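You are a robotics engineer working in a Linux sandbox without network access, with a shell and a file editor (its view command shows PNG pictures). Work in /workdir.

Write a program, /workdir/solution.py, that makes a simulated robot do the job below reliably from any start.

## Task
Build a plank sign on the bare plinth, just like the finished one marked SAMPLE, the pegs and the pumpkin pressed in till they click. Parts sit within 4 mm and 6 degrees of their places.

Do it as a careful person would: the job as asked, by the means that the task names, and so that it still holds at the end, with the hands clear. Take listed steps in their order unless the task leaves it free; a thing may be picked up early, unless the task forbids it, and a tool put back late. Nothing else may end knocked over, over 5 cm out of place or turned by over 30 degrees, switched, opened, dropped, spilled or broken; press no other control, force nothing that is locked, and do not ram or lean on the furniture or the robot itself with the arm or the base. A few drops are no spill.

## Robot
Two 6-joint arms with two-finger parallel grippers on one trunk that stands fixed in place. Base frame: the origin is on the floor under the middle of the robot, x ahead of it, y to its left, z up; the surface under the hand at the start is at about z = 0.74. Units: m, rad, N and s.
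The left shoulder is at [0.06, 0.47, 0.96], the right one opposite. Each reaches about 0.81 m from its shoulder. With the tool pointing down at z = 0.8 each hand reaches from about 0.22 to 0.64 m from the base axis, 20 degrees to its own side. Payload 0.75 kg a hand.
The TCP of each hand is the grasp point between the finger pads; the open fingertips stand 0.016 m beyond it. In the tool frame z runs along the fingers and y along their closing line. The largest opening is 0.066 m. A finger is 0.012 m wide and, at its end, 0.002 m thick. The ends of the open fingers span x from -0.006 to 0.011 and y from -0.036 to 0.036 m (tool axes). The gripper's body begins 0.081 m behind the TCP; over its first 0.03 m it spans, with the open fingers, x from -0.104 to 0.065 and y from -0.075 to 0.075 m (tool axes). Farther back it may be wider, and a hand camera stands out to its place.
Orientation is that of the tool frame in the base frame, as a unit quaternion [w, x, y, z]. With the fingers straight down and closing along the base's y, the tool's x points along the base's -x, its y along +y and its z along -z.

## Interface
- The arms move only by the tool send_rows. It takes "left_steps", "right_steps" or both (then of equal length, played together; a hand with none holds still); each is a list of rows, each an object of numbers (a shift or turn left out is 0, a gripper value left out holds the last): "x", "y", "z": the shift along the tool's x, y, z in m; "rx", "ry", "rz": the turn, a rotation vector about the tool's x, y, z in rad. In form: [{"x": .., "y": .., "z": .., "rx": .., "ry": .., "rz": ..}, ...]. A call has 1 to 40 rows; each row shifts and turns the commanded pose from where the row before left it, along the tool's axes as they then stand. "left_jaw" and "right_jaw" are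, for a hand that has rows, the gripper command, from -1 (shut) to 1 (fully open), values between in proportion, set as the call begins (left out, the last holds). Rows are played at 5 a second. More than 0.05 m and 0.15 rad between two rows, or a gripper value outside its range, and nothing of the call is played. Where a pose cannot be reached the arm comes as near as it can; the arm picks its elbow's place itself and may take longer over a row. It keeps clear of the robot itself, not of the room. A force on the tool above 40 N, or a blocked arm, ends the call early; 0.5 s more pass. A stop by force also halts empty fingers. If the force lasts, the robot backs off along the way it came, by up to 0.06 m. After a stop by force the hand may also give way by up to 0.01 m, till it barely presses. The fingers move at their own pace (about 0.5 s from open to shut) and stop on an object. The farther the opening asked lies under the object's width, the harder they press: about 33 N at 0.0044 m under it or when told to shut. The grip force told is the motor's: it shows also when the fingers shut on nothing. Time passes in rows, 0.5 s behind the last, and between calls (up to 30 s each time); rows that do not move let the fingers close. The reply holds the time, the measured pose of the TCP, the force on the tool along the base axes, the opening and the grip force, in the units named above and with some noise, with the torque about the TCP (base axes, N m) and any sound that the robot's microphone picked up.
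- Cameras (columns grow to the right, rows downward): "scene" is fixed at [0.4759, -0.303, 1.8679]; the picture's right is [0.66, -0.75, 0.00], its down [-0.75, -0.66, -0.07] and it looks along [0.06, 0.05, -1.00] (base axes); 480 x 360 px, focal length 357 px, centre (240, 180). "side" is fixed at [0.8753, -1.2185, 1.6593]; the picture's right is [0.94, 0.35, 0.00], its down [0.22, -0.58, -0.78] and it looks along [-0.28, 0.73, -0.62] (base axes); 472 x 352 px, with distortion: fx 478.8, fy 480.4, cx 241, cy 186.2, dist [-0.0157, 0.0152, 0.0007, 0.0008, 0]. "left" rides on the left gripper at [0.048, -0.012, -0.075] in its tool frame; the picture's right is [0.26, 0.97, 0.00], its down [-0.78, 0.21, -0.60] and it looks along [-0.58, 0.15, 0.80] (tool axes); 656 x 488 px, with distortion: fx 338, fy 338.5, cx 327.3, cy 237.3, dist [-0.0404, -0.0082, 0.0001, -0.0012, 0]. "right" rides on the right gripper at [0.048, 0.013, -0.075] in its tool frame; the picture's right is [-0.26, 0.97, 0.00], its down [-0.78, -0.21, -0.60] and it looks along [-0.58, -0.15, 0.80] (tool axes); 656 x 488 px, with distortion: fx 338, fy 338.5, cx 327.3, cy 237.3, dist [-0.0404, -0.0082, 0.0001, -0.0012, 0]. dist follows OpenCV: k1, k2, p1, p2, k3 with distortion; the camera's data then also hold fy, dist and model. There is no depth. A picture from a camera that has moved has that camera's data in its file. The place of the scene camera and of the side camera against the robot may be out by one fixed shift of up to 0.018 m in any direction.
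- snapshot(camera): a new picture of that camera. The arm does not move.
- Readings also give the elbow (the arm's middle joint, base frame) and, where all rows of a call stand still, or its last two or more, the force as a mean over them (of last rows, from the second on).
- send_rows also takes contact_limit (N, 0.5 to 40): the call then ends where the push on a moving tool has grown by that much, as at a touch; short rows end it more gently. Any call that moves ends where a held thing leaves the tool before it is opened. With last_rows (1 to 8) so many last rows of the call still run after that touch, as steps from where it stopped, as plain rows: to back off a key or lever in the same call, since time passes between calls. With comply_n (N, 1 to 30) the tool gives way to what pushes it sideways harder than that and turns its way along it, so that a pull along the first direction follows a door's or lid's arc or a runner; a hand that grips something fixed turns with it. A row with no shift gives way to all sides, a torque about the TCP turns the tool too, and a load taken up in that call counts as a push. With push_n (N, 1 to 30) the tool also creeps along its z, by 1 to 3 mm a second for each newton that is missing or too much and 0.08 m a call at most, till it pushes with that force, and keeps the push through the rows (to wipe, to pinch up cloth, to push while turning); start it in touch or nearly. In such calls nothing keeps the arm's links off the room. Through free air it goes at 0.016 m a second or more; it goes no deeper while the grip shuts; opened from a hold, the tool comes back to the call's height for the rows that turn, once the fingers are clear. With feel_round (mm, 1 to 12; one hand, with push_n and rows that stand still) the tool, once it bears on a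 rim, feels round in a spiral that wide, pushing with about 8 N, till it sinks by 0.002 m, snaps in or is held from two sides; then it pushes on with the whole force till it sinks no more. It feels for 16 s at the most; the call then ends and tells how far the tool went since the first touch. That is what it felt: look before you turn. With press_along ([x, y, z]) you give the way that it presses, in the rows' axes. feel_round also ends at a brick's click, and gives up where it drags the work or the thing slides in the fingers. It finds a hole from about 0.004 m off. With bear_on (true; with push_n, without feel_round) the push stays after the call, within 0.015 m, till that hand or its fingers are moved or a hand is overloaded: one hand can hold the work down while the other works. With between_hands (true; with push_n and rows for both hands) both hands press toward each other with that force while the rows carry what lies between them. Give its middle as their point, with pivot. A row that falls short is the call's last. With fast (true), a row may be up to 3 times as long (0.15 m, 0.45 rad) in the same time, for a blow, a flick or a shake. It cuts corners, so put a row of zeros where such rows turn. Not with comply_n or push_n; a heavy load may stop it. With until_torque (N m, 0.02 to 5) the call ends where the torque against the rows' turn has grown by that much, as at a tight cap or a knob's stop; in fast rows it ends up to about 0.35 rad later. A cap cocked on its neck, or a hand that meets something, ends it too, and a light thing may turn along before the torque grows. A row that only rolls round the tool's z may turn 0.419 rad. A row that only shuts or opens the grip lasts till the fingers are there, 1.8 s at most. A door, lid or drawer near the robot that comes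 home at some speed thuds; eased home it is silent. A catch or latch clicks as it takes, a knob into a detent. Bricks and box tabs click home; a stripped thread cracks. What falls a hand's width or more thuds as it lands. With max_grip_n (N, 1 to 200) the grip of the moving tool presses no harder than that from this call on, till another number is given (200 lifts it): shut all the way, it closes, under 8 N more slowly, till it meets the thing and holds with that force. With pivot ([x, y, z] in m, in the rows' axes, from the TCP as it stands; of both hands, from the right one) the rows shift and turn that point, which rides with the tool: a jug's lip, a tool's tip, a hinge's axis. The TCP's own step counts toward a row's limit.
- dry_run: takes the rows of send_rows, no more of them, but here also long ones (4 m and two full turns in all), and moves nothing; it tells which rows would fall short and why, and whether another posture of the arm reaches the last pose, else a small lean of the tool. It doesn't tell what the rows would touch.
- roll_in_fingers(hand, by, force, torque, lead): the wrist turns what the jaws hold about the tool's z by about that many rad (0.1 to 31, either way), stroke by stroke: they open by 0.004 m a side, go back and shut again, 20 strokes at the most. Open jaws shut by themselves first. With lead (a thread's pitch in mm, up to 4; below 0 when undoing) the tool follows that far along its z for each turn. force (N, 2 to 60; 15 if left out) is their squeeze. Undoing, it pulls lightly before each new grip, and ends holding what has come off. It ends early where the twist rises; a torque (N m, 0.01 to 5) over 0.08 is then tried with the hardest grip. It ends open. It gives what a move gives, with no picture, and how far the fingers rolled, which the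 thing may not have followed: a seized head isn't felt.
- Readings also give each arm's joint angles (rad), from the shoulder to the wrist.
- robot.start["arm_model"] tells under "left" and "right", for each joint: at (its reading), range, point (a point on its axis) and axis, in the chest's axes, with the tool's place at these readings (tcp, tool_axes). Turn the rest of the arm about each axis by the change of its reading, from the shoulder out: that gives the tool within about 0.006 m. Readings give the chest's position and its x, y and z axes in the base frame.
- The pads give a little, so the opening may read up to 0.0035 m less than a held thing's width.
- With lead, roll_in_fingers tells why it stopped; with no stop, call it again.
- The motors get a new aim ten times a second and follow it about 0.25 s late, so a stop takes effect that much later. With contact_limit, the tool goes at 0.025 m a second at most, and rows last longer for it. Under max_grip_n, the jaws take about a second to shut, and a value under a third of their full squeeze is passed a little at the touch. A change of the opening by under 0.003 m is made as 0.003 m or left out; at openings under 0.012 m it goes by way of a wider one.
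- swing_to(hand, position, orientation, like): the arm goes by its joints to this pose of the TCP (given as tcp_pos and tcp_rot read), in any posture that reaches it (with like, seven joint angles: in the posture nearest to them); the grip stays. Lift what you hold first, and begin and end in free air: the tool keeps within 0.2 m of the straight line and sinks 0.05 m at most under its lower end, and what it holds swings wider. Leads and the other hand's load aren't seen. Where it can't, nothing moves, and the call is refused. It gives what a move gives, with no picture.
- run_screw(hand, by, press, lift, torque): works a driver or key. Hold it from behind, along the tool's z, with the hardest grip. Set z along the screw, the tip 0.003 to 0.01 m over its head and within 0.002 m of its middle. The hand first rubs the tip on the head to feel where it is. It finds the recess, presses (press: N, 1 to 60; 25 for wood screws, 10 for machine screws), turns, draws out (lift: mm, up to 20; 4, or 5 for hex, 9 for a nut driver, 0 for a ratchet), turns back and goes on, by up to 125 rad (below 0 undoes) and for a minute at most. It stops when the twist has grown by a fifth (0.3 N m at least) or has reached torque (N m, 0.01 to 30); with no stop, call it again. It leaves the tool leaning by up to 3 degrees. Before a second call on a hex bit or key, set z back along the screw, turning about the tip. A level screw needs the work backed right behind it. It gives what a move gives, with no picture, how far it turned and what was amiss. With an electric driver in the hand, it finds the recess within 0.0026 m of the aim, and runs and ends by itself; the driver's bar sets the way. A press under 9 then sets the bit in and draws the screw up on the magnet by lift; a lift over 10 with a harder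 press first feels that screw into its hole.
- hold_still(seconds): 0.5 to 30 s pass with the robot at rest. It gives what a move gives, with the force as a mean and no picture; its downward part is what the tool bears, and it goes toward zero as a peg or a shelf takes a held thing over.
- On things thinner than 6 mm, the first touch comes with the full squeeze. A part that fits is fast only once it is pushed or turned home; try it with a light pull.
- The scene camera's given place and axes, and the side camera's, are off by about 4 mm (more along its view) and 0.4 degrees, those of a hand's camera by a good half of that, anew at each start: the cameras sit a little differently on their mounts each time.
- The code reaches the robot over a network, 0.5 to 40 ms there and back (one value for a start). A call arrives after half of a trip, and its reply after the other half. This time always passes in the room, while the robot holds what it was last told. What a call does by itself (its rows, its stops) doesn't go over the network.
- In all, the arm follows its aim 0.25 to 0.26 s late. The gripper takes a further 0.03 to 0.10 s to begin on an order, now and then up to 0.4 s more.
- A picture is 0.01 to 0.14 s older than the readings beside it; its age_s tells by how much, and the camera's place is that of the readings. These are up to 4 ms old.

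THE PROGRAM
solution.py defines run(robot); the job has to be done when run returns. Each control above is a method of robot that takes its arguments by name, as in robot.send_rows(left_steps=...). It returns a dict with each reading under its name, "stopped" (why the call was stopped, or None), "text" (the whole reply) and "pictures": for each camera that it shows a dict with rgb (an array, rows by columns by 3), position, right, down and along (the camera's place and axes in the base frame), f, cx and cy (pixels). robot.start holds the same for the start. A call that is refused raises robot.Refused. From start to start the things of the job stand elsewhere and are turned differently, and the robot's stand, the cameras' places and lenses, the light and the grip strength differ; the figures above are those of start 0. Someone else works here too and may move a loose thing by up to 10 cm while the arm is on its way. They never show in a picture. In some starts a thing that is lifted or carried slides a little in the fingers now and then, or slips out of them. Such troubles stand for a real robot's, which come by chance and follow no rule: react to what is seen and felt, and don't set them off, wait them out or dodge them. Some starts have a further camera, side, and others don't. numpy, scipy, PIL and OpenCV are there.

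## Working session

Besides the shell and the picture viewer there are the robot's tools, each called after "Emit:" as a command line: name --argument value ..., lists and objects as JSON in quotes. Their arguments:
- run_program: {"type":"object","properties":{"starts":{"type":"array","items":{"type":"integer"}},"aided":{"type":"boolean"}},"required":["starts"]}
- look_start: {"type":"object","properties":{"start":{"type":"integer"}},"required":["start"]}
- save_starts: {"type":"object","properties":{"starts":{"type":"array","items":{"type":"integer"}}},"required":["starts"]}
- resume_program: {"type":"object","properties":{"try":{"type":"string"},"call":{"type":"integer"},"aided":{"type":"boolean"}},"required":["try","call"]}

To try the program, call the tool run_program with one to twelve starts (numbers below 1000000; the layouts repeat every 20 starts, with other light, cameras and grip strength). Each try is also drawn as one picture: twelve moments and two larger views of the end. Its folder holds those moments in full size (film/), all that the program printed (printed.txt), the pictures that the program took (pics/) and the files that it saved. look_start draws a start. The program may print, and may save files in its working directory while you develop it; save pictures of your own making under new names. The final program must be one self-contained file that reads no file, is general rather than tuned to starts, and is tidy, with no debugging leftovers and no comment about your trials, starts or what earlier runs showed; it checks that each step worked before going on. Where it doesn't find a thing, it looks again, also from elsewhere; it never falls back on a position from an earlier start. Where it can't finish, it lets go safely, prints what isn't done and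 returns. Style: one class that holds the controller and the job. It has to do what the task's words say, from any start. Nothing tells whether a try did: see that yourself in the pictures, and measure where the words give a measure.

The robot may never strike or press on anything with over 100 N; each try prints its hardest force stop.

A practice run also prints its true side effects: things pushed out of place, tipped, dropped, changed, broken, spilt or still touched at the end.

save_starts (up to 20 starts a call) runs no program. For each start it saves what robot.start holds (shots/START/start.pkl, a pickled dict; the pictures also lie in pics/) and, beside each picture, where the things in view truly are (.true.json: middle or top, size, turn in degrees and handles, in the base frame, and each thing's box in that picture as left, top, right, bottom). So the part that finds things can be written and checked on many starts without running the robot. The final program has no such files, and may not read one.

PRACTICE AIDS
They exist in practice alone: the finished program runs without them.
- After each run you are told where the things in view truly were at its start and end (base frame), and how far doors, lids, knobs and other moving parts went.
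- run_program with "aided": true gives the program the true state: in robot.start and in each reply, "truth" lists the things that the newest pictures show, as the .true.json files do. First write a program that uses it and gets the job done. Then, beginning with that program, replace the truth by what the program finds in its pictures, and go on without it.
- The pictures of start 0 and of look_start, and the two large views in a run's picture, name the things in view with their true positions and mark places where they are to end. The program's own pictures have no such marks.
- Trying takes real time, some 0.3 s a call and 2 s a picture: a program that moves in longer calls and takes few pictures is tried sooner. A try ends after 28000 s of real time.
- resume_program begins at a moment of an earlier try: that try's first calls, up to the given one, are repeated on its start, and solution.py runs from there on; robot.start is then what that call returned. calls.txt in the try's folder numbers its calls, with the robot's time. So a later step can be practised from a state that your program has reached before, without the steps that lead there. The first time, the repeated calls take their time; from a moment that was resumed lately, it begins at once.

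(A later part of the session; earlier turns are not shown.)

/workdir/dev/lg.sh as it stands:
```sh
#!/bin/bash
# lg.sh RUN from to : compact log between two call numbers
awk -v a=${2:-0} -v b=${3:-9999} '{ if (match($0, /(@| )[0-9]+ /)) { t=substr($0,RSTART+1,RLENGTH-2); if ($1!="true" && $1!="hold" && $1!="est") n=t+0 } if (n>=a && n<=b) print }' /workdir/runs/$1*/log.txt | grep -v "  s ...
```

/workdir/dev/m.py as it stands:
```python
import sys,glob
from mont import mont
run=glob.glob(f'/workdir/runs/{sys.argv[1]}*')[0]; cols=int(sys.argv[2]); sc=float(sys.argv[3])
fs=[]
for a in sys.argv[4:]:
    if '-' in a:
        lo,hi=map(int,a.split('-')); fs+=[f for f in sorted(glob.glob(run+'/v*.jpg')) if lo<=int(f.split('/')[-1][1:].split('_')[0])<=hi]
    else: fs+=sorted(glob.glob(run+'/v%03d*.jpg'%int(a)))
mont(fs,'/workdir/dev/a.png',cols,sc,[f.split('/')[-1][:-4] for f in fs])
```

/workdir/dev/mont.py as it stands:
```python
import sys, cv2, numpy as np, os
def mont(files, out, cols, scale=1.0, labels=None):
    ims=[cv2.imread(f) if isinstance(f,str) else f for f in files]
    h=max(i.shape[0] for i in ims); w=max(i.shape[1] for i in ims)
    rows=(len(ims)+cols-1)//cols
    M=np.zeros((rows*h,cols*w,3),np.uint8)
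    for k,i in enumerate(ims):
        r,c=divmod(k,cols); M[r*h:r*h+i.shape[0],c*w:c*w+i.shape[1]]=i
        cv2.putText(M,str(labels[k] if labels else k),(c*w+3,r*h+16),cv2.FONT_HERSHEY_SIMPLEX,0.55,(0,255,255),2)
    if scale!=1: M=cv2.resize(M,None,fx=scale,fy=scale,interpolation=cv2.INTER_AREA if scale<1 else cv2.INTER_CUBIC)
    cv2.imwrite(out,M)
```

```bash
cd /workdir && dev/lg.sh 054_start160 140 285 | cut -c1-140 | grep -v "settle" | head -90
```

```text
 shut 142 w 42.6 grip 31.700
 guide 146 f 0 miss [-0 -1.3 1.1] rot [0.2 -0.1 0.2] w 42.6
 watch 150 in hand [-0.1 0.2 1.1] mm [1.7 0.6 0.3] deg scatter [0.4]
 guide 153 f 0 miss [0.1 -0.1 -0.7] rot [0.2 -0 -0.4] w 42.6
 guide 154 f 3 miss [-0.3 1.5 -4.9] rot [0.7 0 -0.1] w 42.6
 guide 156 f 4 miss [-0.1 -1 0.7] rot [0.3 -0.1 0.1] w 42.3
 guide 157 f 8 miss [0.2 -0.8 -0.7] rot [-0.1 -0.2 -0.2] w 41.8
 guide 158 f 3 miss [0.1 -0.3 0.2] rot [0.1 -0.2 -0.4] w 41.8
> release pumpkin plinth @158 t=442
!! 160 the pumpkin doesn't click @ mount>mount>seat_knob
> recover left @160 t=446
> recover right @160 t=446
> mount pumpkin @160 t=446
> thumb pumpkin @160 t=446
 push 168 f 3.000 miss [-0.9 0.6 -0.2] z 803.0
 push 169 f 6.000 miss [-0.9 1 -0.1] z 802.9
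 push 170 f 9.000 miss [-0.9 1 0 ] z 802.9
 HEARD 171 snap
 push 171 f 12.000 miss [-1.3 0.8 -1.2] z 801.6
 push 172 f 2.000 miss [-1.2 0.5 -0.1] z 801.5
 est pumpkin True [0.2 -0 -0 ] mm [-0 0 -0] deg
 true orange wooden pumpkin [84 -26 37] -178 0
> mount post @173 t=481
> pick @173 t=481
 hold right cost 0.7 at [0 0 85] z [-0.71 0 -0.71] y [0 -1 0] skew 0
 shut 184 w 25.2 grip 32.200
 guide 188 f 0 miss [0.7 1.6 -3.6] rot [0.5 -0.4 -0.1] w 25.2
 watch 191 in hand [-0.1 -1.5 1.2] mm [-0.9 -0.1 0.5] deg scatter [0.5]
 guide 194 f 0 miss [0.2 1.1 -1.1] rot [0.2 -0.1 0.2] w 25.2
 guide 195 f 3.500 miss [-0.4 0.7 -2.2] rot [0 0 -0] w 25.2
 guide 196 f 3.500 miss [0.9 1 -2.5] rot [-0.1 -0.1 -0.2] w 25.2
 guide 198 f 2 miss [0.2 -0.5 0.5] rot [0.1 -0.1 0.2] w 25.2
 guide 199 f 0 miss [-0.4 -0.5 0.5] rot [0.1 -0.1 0.2] w 25.2
> release post plinth @199 t=548
 est post True [-0.4 -0.1 -0.1] mm [-0.1 -0 0.5] deg
 true grooved post [-100 21 106] 0 0
> mount post @202 t=552
> pick @202 t=552
 hold right cost 0.7 at [0 0 125] z [-0.26 0 -0.97] y [0 -1 0] skew 0
 shut 210 w 25.2 grip 32.600
 guide 214 f 0 miss [-1.6 1.9 -2.5] rot [0.5 0.3 0 ] w 25.2
 watch 216 in hand [-3.1 -1.2 2.1] mm [-0.6 1.5 -0.1] deg scatter [0.5]
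 guide 218 f 0 miss [-0.3 -0.5 2.2] rot [-0.1 -0 -0.1] w 25.2
 guide 219 f 3.500 miss [1.6 -1.5 1.7] rot [-0.3 -0.2 -0.1] w 25.2
 guide 221 f 0 miss [1 -0.7 0.8] rot [0.1 -0.1 -0.1] w 25.2
 guide 222 f 3.500 miss [1.1 -0.6 0.3] rot [0.2 -0.2 -0.3] w 25.2
 guide 224 f 0 miss [1 -1.8 2.1] rot [-0.2 -0.2 -0.5] w 25.2
 guide 225 f 3.500 miss [1.1 -1.7 2 ] rot [-0 -0.2 -0.2] w 25.2
 guide 227 f 0 miss [0.9 -2.3 2.4] rot [-0.2 -0.1 -0.4] w 25.2
 guide 228 f 3.500 miss [1.4 -2.2 2.3] rot [-0.2 -0.2 -0.3] w 25.2
 guide 230 f 0 miss [-0.5 -0.9 1.7] rot [0.1 0 -0.2] w 25.2
 guide 231 f 3.500 miss [0.8 -1.3 1.7] rot [-0.1 -0.2 -0.4] w 25.2
 guide 233 f 0 miss [-0.6 -2.5 2.4] rot [-0.4 0 -0.3] w 25.2
 guide 234 f 3.500 miss [-0.1 -1.9 2.3] rot [-0.3 -0.1 -0.1] w 25.2
 guide 236 f 0 miss [-0.6 -2.1 2.5] rot [-0.1 0.1 -0.2] w 25.2
 guide 237 f 3.500 miss [0.8 -3 2.2] rot [-0.3 -0.1 -0.1] w 25.2
 guide 239 f 0 miss [0.3 -2.2 2.5] rot [-0.2 -0 -0.2] w 25.2
 guide 240 f 3.500 miss [1.5 -2.2 2.3] rot [-0.3 -0.2 -0.1] w 25.2
 guide 242 f 0 miss [0.4 -1.8 2.8] rot [-0.1 -0 -0.2] w 25.2
 guide 243 f 3.500 miss [1.5 -2.8 2.7] rot [-0.2 -0.2 -0.3] w 25.2
 guide 245 f 0 miss [0.2 -2.1 3.1] rot [-0.2 -0.1 -0.3] w 25.2
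 guide 246 f 3.500 miss [2.5 -1.9 2.8] rot [-0.2 -0.1 -0.3] w 25.2
 guide 248 f 0 miss [3.2 -2.1 3.3] rot [-0.3 -0.4 -0.3] w 25.2
 guide 249 f 3.500 miss [2.6 -2.1 3.2] rot [-0.3 -0.3 -0.2] w 25.2
 guide 251 f 0 miss [-0.7 -1 3.3] rot [0 -0 -0.4] w 25.2
 guide 252 f 3.500 miss [2.6 -1.2 2.5] rot [-0.1 -0.4 -0.3] w 25.2
 guide 254 f 0 miss [-1.9 -1.5 4.1] rot [-0 0.1 -0.3] w 25.2
 guide 255 f 3.500 miss [1.9 -1.1 3.2] rot [-0.1 -0.2 -0.2] w 25.2
 guide 257 f 0 miss [0.8 -1.6 3.7] rot [-0.3 -0 -0.2] w 25.2
 guide 258 f 3.500 miss [1 -1.9 3.7] rot [-0.2 -0.2 -0.4] w 25.2
!! 259 the post doesn't find its hole @ mount>mount>seat_post>tap_in
> recover left @259 t=652
> recover right @259 t=652
> mount post @260 t=655
 guide 262 f 0 miss [-1.2 -0.6 -2.5] rot [0.1 0.2 0 ] w 25.2
 watch 264 in hand [3.3 1.8 -2.7] mm [0.5 -3 0.1] deg scatter [0.4]
 guide 267 f 0 miss [-0.6 -1.2 1 ] rot [-0.1 0.1 -0 ] w 25.2
 guide 268 f 3.500 miss [-0.2 1.2 -5 ] rot [0.3 -0 -0.1] w 25.2
 guide 270 f 2 miss [1.6 -0.9 1.7] rot [-0.1 -0.2 -0.5] w 25.2
 guide 271 f 0 miss [1.9 -0.8 1.7] rot [-0.1 -0.3 -0.4] w 25.2
> release post plinth @271 t=678
 est post True [-0.2 0.1 1.4] mm [0 -0 0.1] deg
 true grooved post [100 22 106] -180 0
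> mount plank @274 t=682
> pick @274 t=682
 hold left cost 1.7 at [0 0 26] z [-0.34 0 -0.94] y [0 -1 0] skew 0
 shut 285 w 7.0 grip 32.300
```

```bash
cd /workdir/dev && python m.py 054_start160 3 0.8 216 220 264
```

```text
(no output)
```

View /workdir/dev/a.png

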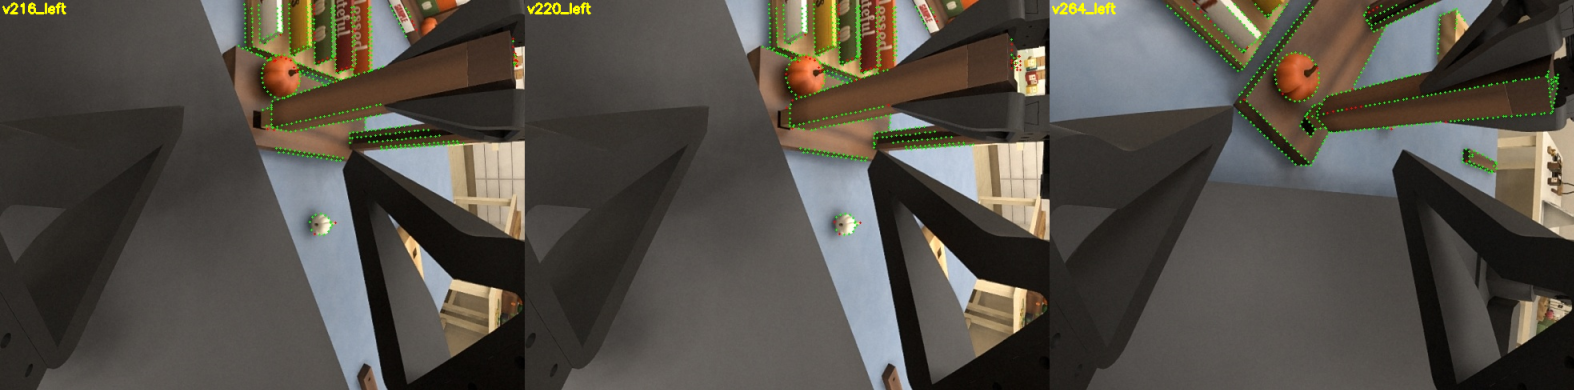

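```bash
cd /workdir && dev/lg.sh 037_start41 138 150 | cut -c1-150; echo; dev/lg.sh 054_start161 84 112 | cut -c1-150; echo; dev/lg.sh 054_start164 160 241 | cut -c1-150 | grep -v "recover\|settle\|guide"; cd dev; python m.py 054_start164 4 0.55 165-178
```

```text
 est post True [-0 0.1 0.6] mm [-0 -0.1 0 ] deg
 true grooved post [-100 22 106] -1 0
> mount rail @138 t=418
> pick @138 t=418
 hold left cost 0.4 at [0 0 0] z [0.26 0 -0.97] y [0 -1 0] skew 0
 settle 144 tries 1 left 0.9
 settle 145 tries 1 left 1.0
 shut 146 w 31.2 grip 29.100
 STOP 147 stopped in row 6 (left hand): the held thing left the tool; the commanded pose is now the measured one
!! 147 the left arm was stopped: stopped in row 6 (left hand): the held thing left the tool; the commanded pose is now the measured one @ mount>mount>
> recover left @147 t=443
!! 148 the rail is not where it should be @ lose
> recover right @149 t=445
> mount rail @149 t=445

 push 84 f 2.000 miss [5.7 0.8 -0.2] z 760.2
> draw_rack @89 t=250
> mount pumpkin @89 t=250
> park pumpkin @89 t=250
> pick @89 t=250
 hold right cost 4.7 at [0 0 0] z [-0.99 0 -0.12] y [-0.09 -0.7 0.71] skew 0
 settle 94 tries 1 left 1.6
 settle 96 tries 2 left 1.9
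 shut 97 w 39.6 grip 33.400
 STOP 98 stopped in row 8 (right hand): the held thing left the tool; the commanded pose is now the measured one
!! 98 the right arm was stopped: stopped in row 8 (right hand): the held thing left the tool; the commanded pose is now the measured one @ mount>mount
> recover left @98 t=279
> recover right @98 t=279
!! 99 the pumpkin is not where it should be @ lose
> mount pumpkin @100 t=280
> at_home pumpkin @100 t=280
< at_home False cpu 0.0
> search pumpkin @103 t=296
> fit_part pumpkin @108 t=312
< fit_part (True, array([0.25 , -0.292, 0.762]), array([-0.237, -0.957, 0.168])) cpu 2.1
> park pumpkin @108 t=312
> pick @108 t=312
 hold right cost 4.0 at [0 0 0] z [-0.99 0.15 0.04] y [0.1 0.81 -0.58] skew 0

** DROP plank 161 [0.479 0.098 0.963]
 HEARD 162 thud
!! 164 the plank has slipped @ mount>mount>hover>travel>follow>follow>send
!! 164 the plank is not where it should be @ lose
> mount plank @165 t=456
> at_home plank @165 t=456
 see 168 left d 0.6mm 0.1deg ok: 5 bad: ['plank', 'plank']
 see 170 left d 0.4mm 0.0deg ok: 11 bad: ['plank']
 see 172 left d 0.6mm 0.1deg ok: 6 bad: ['plank']
< at_home False cpu 3.0
> search plank @174 t=476
> fit_part plank @180 t=493
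< fit_part (False, array([0.515, 0.076, 0.744]), array([-0.346, 0.938, 0 ])) cpu 4.5
! search Trouble('the plank is nowhere to be seen')
!! 193 the plank is nowhere to be seen @ mount>mount>need>search
> mount plank @193 t=523
> at_home plank @193 t=523
< at_home False cpu 0.0
> search plank @196 t=531
> fit_part plank @202 t=549
< fit_part (False, array([0.515, 0.075, 0.744]), array([-0.345, 0.938, 0 ])) cpu 5.1
! search Trouble('the plank is nowhere to be seen')
!! 214 the plank is nowhere to be seen @ mount>mount>need>search
> mount plank @214 t=578
> at_home plank @214 t=578
< at_home False cpu 0.0
> search plank @217 t=586
> fit_part plank @223 t=604
< fit_part (False, array([0.5 , 0.109, 0.744]), array([0.34, -0.94, 0 ])) cpu 4.9
> fit_part plank @237 t=638
< fit_part (True, array([0.514, 0.075, 0.744]), array([-0.33 , 0.944, -0.002])) cpu 4.5
> orient plank @237 t=638
> park plank @239 t=650
! park Blocked("the plank can't be moved to a better place")
!! 239 the plank can't be moved to a better place @ mount>mount>fetch>park
```

View /workdir/dev/a.png

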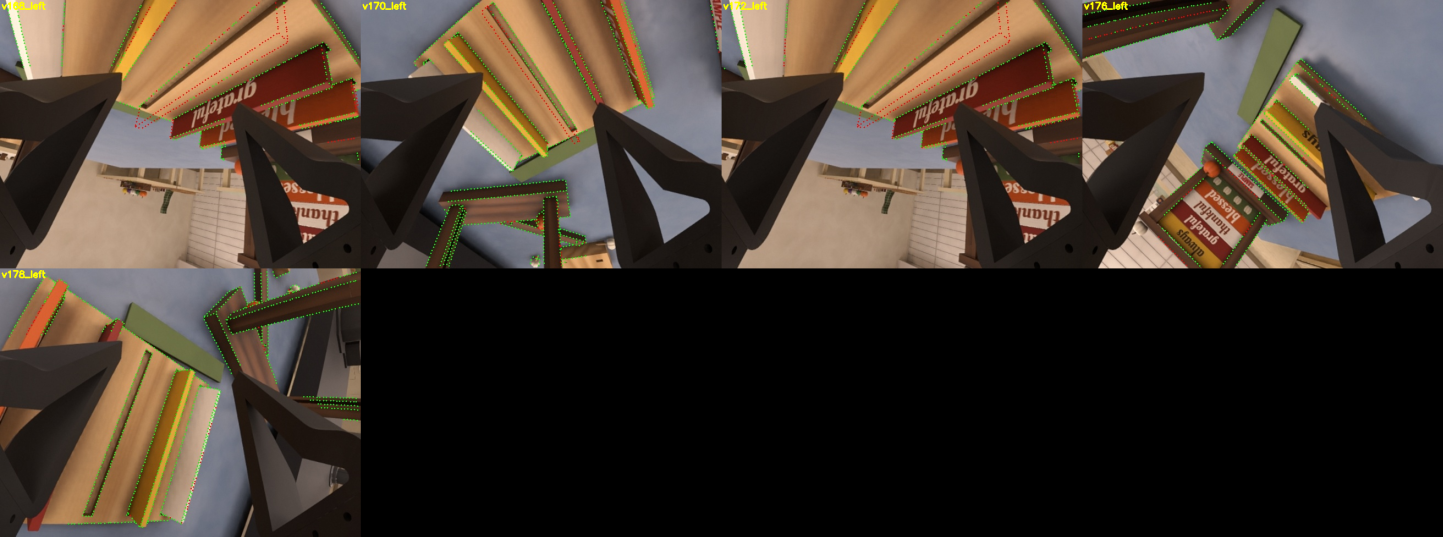

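```bash
cd /workdir && sed -n 102,158p src/b_shapes.py; dev/lg.sh 054_start170 262 335 | cut -c1-150 | grep -v "recover\|settle\|guide" | head -40; cd dev; python m.py 054_start170 4 0.55 276-295
```

```text
PLINTH = shape([block(0.135, 0.05, 0, PLINTH_TOP, DARK)]
               + [block(0.006, 0.006, 0.024, 0.025, SHADE, x, SOCKET_Y) for x in (-SOCKET_X, SOCKET_X)],
               prism(oblong(0.135, 0.05), 0, PLINTH_TOP) + rim(circle(0.0032, *PUMPKIN_AT), PLINTH_TOP)
               + [edge for x in (-SOCKET_X, SOCKET_X)
                  for edge in rim(oblong(SOCKET_HALF, SOCKET_HALF, x, SOCKET_Y), PLINTH_TOP)])
PLAIN_POST = shape([block(POST_HALF, POST_HALF, 0, POST_TOP, DARK), block(TENON_HALF, TENON_HALF, -TENON, 0, TAN)],
                   prism(oblong(POST_HALF, POST_HALF), 0, POST_TOP))
POST = shape(PLAIN_POST.solids,
             prism(oblong(POST_HALF, POST_HALF), 0, POST_TOP)
             + prism(oblong(TENON_HALF, TENON_HALF), -TENON, -0.001)[1::3]
             + prism(oblong(TENON_HALF, TENON_HALF), -TENON, -0.001)[2::3]
             + rim(MOUTH, POST_TOP)[:3] + rim(circle(0.0032, POST_HOLE, 0), POST_TOP)
             + [((POST_HALF, y, 0), (POST_HALF, y, POST_TOP - 0.007), X, X) for y in (-0.0046, 0.0046)])
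PLANK = shape([block(PLANK_HALF, 0.004, 0, PLANK_HIGH)],
              prism(oblong(PLANK_HALF, 0.004), 0, PLANK_HIGH))
RAIL = shape([block(0.125, 0.016, -RAIL_HALF, RAIL_HALF, DARK)],
             prism(oblong(0.125, 0.016), -RAIL_HALF, RAIL_HALF)
             + [edge for x in (-PEG_X, PEG_X) for up in (-1, 1)
                for edge in rim(circle(0.00375, x, 0), up * RAIL_HALF, up * Z)])
PEG = knob(0.0157, 0.0107, 0.0338, 0.007, CREAM)
PUMPKIN = knob(0.0227, 0.0155, 0.021, 0.01, ORANGE)
PLANK_SLOTS = [shift(0, 0.052 * (k - 2), 0.006) for k in range(PLANKS)]
PLANK_RACK = shape([block(0.105, 0.12, 0, 0.013, TAN)],
                   prism(oblong(0.105, 0.12), 0, 0.013)
                   + [edge for slot in PLANK_SLOTS for edge in rim(oblong(0.0973, 0.005, y=slot[1, 3]), 0.013)])
POST_RACK = shape([block(0.1, 0.08, 0, 0.036, TAN)],
                  prism(oblong(0.1, 0.08), 0, 0.036)
                  + [edge for x in (-0.07, 0, 0.07) for edge in rim(circle(0.0035, x, -0.05), 0.036)])
SOCKETS = [shift(-SOCKET_X, SOCKET_Y, PLINTH_TOP), shift(SOCKET_X, SOCKET_Y, PLINTH_TOP) @ turn(np.pi * Z)]
POST_SLOTS = [shift(x, 0.05, 0.036) for x in (-0.045, 0.045)]
SAMPLE = shape([block(0.135, 0.05, 0, PLINTH_TOP, DARK),
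                block(0.125, 0.016, RAIL_Z - RAIL_HALF, RAIL_Z + RAIL_HALF, DARK, y=SOCKET_Y),
                block(0.088, 0.004, PLINTH_TOP, RAIL_Z, y=SOCKET_Y),
                block(0.019, 0.019, PLINTH_TOP, 0.065, ORANGE, *PUMPKIN_AT)]
               + [block(POST_HALF, POST_HALF, PLINTH_TOP, RAIL_Z, DARK, x, SOCKET_Y)
                  for x in (-SOCKET_X, SOCKET_X)]
               + [block(0.013, 0.013, RAIL_Z + RAIL_HALF, 0.248, CREAM, x, SOCKET_Y) for x in (-PEG_X, PEG_X)],
               prism(oblong(0.135, 0.05), 0, PLINTH_TOP)
               + prism(oblong(0.125, 0.016, y=SOCKET_Y), RAIL_Z - RAIL_HALF, RAIL_Z + RAIL_HALF)
               + [edge for x in (-SOCKET_X, SOCKET_X) for edge in
                  prism(oblong(POST_HALF, POST_HALF, x, SOCKET_Y), PLINTH_TOP, RAIL_Z - RAIL_HALF)[2::3]])


def plank_place(level):
    return shift(0, SOCKET_Y, PLINTH_TOP + level * PLANK_HIGH)


def grounded(form, T):
    """A pose lowered or raised till the shape touches the ground."""
    return shift(0, 0, -move(T, form.cloud)[:, 2].min()) @ T


for bar, over in ((PLAIN_POST, Y), (POST, Y), (PLANK, X), (RAIL, X)):
    bar.rests = [grounded(bar, turn(angle * over)) for angle in (0, np.pi / 2)]
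FACE_UP, FACE_DOWN = (Record(**{**vars(PLANK), "rests": [grounded(PLANK, turn(angle * X))]})
                      for angle in (-np.pi / 2, np.pi / 2))

** DROP plank 263 [0.326 0.068 0.975]
!! 266 the plank has slipped @ mount>mount>hover>travel>follow>follow>send
!! 266 the plank is not where it should be @ lose
> mount plank @267 t=753
> at_home plank @267 t=753
 see 270 left d 0.3mm 0.0deg ok: 5 bad: ['plinth', 'plank']
 see 272 left d 0.3mm 0.1deg ok: 9 bad: ['plank']
 see 274 left d 0.5mm 0.1deg ok: 8 bad: ['plank']
< at_home False cpu 4.2
> search plank @276 t=781
> fit_part plank @282 t=795
< fit_part (True, array([0.554, -0.232, 0.737]), array([-0.024, -0.992, 0.126])) cpu 4.7
> orient plank @282 t=795
 see 284 right d 0.4mm 0.0deg ok: 4 bad: ['plank']
! orient Trouble('the plank is not where it should be')
!! 284 the plank is not where it should be @ mount>mount>need>orient>lose
> mount plank @284 t=805
> at_home plank @284 t=805
< at_home False cpu 0.0
> search plank @286 t=810
> fit_part plank @293 t=833
< fit_part (True, array([0.621, -0.265, 0.747]), array([0.02 , 0.993, -0.119])) cpu 4.9
> orient plank @293 t=833
 see 295 right d 0.3mm 0.0deg ok: 3 bad: ['plank']
! orient Trouble('the plank is not where it should be')
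!! 295 the plank is not where it should be @ mount>mount>need>orient>lose
> mount plank @295 t=842
> at_home plank @295 t=842
< at_home False cpu 0.0
> search plank @297 t=848
> fit_part plank @303 t=864
< fit_part (True, array([0.622, -0.264, 0.741]), array([0.019, 1 , 0.013])) cpu 4.5
> orient plank @303 t=864
! orient Trouble('the plank is not where it should be')
!! 305 the plank is not where it should be @ mount>mount>need>orient>lose
> mount plank @305 t=872
> at_home plank @305 t=872
< at_home False cpu 0.0
> search plank @307 t=878
> fit_part plank @315 t=903
```

View /workdir/dev/a.png

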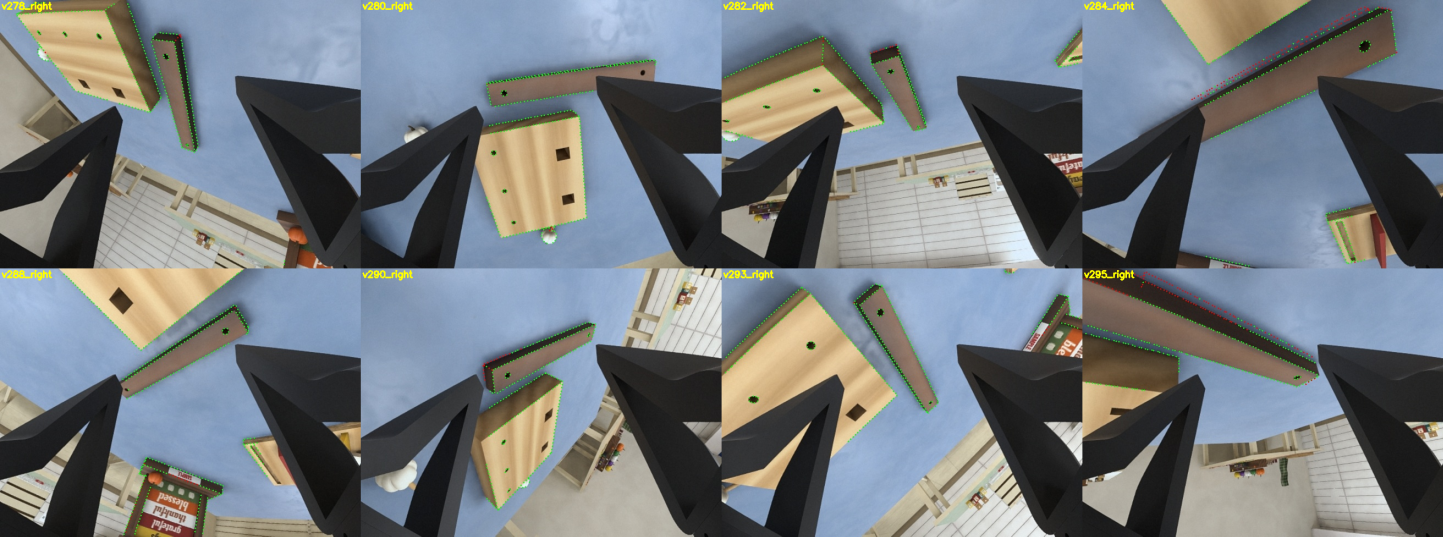

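```bash
cd /workdir; wc -l src/*.py; cat src/j_job.py
```

```text
   191 src/a_geometry.py
   283 src/b_shapes.py
   155 src/c_pictures.py
   148 src/d_state.py
   380 src/e_seeing.py
   260 src/f_moving.py
   224 src/g_survey.py
   238 src/h_planning.py
   380 src/i_handling.py
   153 src/j_job.py
     4 src/z_run.py
  2416 total

    # ------------------------------------------------------------ the job

    def attempt(self, step, *things):
        """Tries a step; whether it worked."""
        try:
            step(*things)
        except (Trouble, ValueError, self.robot.Refused) as trouble:
            self.trouble = trouble
            return False
        return True

    def persist(self, step, *things):
        """Tries a step till it works, recovering in between."""
        for _ in range(7):
            if self.attempt(step, *things):
                return
            trouble = self.trouble
            for hand in HANDS:
                self.attempt(self.recover, hand)
            if isinstance(trouble, Blocked):
                break
        raise trouble

    def recover(self, hand):
        """Makes sure of an arm's aim, draws its load out of the work and lays down what has slipped."""
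        arm = self.arms[hand]
        if not arm.anchored:
            self.anchor(hand)
        if arm.held and arm.width < 0.003:
            self.attempt(self.lose, arm.held)
        if arm.held:
            slipped, below = not self.grips(hand, arm.hold), arm.free_at - self.tool(hand)[2, 3]
            arm.hold = Record(**{**vars(arm.hold), "width": arm.width + 0.002})
            if below > 0:
                self.steer(hand, [shift(0, 0, below + 0.005) @ self.tool(hand)], 0.003)
            if slipped:
                self.lay_down(arm.held)
        elif self.reading[hand + "_gripper_force"] > 10:
            self.jaws(hand, min(OPENING, arm.width + SPARE))

    def draw_near(self):
        """Clears a way and pulls the plinth to where both hands can work on it."""
        self.empty_hands()
        for _ in range(5):
            self.need(self.plinth, self.post_rack, self.plank_rack, self.rail)
            self.attempt(self.need, self.pumpkin, *self.pegs)
            way = self.plinth_way()
            if len(way) == 1:
                return
            states = np.array([(*T[:2, 3], yaw_of(T)) for T in way])
            for thing in sorted(self.loose(), key=lambda thing: not thing.form.pieces):
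                if self.clearance(self.placed([thing]), PLINTH, np.eye(4), states).min() < 0.015:
                    self.park(thing, way)
            self.drag(way)

    def empty_hands(self, but=None):
        for arm in self.arms.values():
            if arm.held and arm.held is not but:
                self.lay_down(arm.held)

    def fetch(self, thing):
        """Takes up a part so that it can go into the sign, by way of a better place if need be."""
        for moves in range(3):
            self.need(self.plinth, thing.parent, thing)
            if thing.form is PLAIN_POST:
                self.find_groove(thing)
            plan = self.plan(thing, self.task(thing))
            if plan and (plan.cost < 4 + 2 * moves or thing.form is POST or moves == 2):
                return self.pick(plan)
            try:
                self.park(thing, [self.where(self.plinth)], min(BLOCKED, plan.cost + 1) if plan else BLOCKED)
            except Blocked:
                if plan is None and thing.form.pieces and thing.tries < 2:
                    self.lose(thing)
                if plan is None:
                    raise
                return self.pick(self.plan(thing, self.task(thing)) or plan)
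        raise Blocked(f"no hand can set the {thing.name} in")

    def mount(self, thing):
        """Fetches a part, sets it into the sign and checks it."""
        thing.tries += 1
        self.empty_hands(but=None if thing.tries % 3 == 0 else thing)
        if thing.parent not in HANDS:
            self.need(self.plinth, thing.parent, thing)
            if thing.parent is self.plinth and self.finish(thing):
                return
            self.fetch(thing)
        self.need(self.plinth)
        hand, goal = thing.parent, self.hover(thing, self.task(thing))
        if goal is None:
            self.empty_hands()
            raise Trouble(f"the {thing.name} can't be set in the way it is held")
        if thing.form.pieces:
            return self.seat_knob(thing, goal)
        {"post": self.seat_post, "plank": self.seat_plank, "rail": self.seat_rail}[thing.name](thing, goal)
        self.study(self.snap(OTHER[hand]))
        if not thing.fits and not self.confirm(thing, OTHER[hand]):
            self.lose(thing)
        if not self.in_place(thing):
            raise Trouble(f"the {thing.name} is not in its place")
        thing.seated = True

    def finish(self, thing):
        """Whether a part that already stands in the sign is home, or can be pressed home."""
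        thing.seated = self.thumb(thing) if thing.form.pieces else self.in_place(thing)
        if thing.form is PEG and not thing.seated:
            self.confirm(thing)
            if self.miss(thing, self.task(thing).goals[0])[2] < 0.013:
                raise Trouble("the peg sticks in its post")
        return thing.seated

    def in_place(self, thing):
        """Whether a part is measured to sit well within what the task allows."""
        T, middle = self.where(thing), move(inv(self.where(thing)), self.middle(thing))
        return any(np.linalg.norm(move(T, middle) - move(goal, middle)) < 0.0035 and
                   np.linalg.norm(untwist(inv(goal) @ T)[3:]) < 0.09 for goal in self.task(thing).goals)

    def order_posts(self):
        """Gives each post the socket that suits it; the posts, the one that goes farther first."""
        def cost(posts):
            self.posts = posts
            plans = [self.plan(post, self.task(post)) for post in posts]
            return sum(plan.cost if plan else HOPELESS for plan in plans)

        self.posts = min(self.posts[:], self.posts[::-1], key=cost)
        shoulder = self.arms[self.nearer_hand(self.middle(self.post_rack))].shoulder
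        return sorted(self.posts, key=lambda post: -np.linalg.norm((self.task(post).goals[0] - shoulder)[:3, 3]))

    def build(self):
        self.survey()
        self.attempt(self.persist, self.draw_rack)
        self.attempt(self.persist, self.draw_near)
        self.attempt(self.persist, self.draw_rack)
        self.need(self.plinth)
        pumpkin = [self.pumpkin]
        for thing in pumpkin + self.order_posts() + pumpkin + self.planks + [self.rail] + self.pegs + pumpkin:
            if not thing.seated and not self.attempt(self.persist, self.mount, thing):
                if not thing.form.pieces:
                    raise self.trouble

    def run(self):
        """Does the job, leaves the hands clear and tells what isn't done."""
        self.attempt(self.build)
        trouble = self.trouble
        self.attempt(self.persist, self.empty_hands)
        for hand, arm in self.arms.items():
            if arm.held:
                self.attempt(self.set_down, arm.held)
            self.attempt(self.persist, self.rest, hand)
        undone = [part.name for part in self.parts() if not part.seated]
        print(f"Not set in: {', '.join(undone)} ({trouble})." if undone else "The sign is built.")
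```

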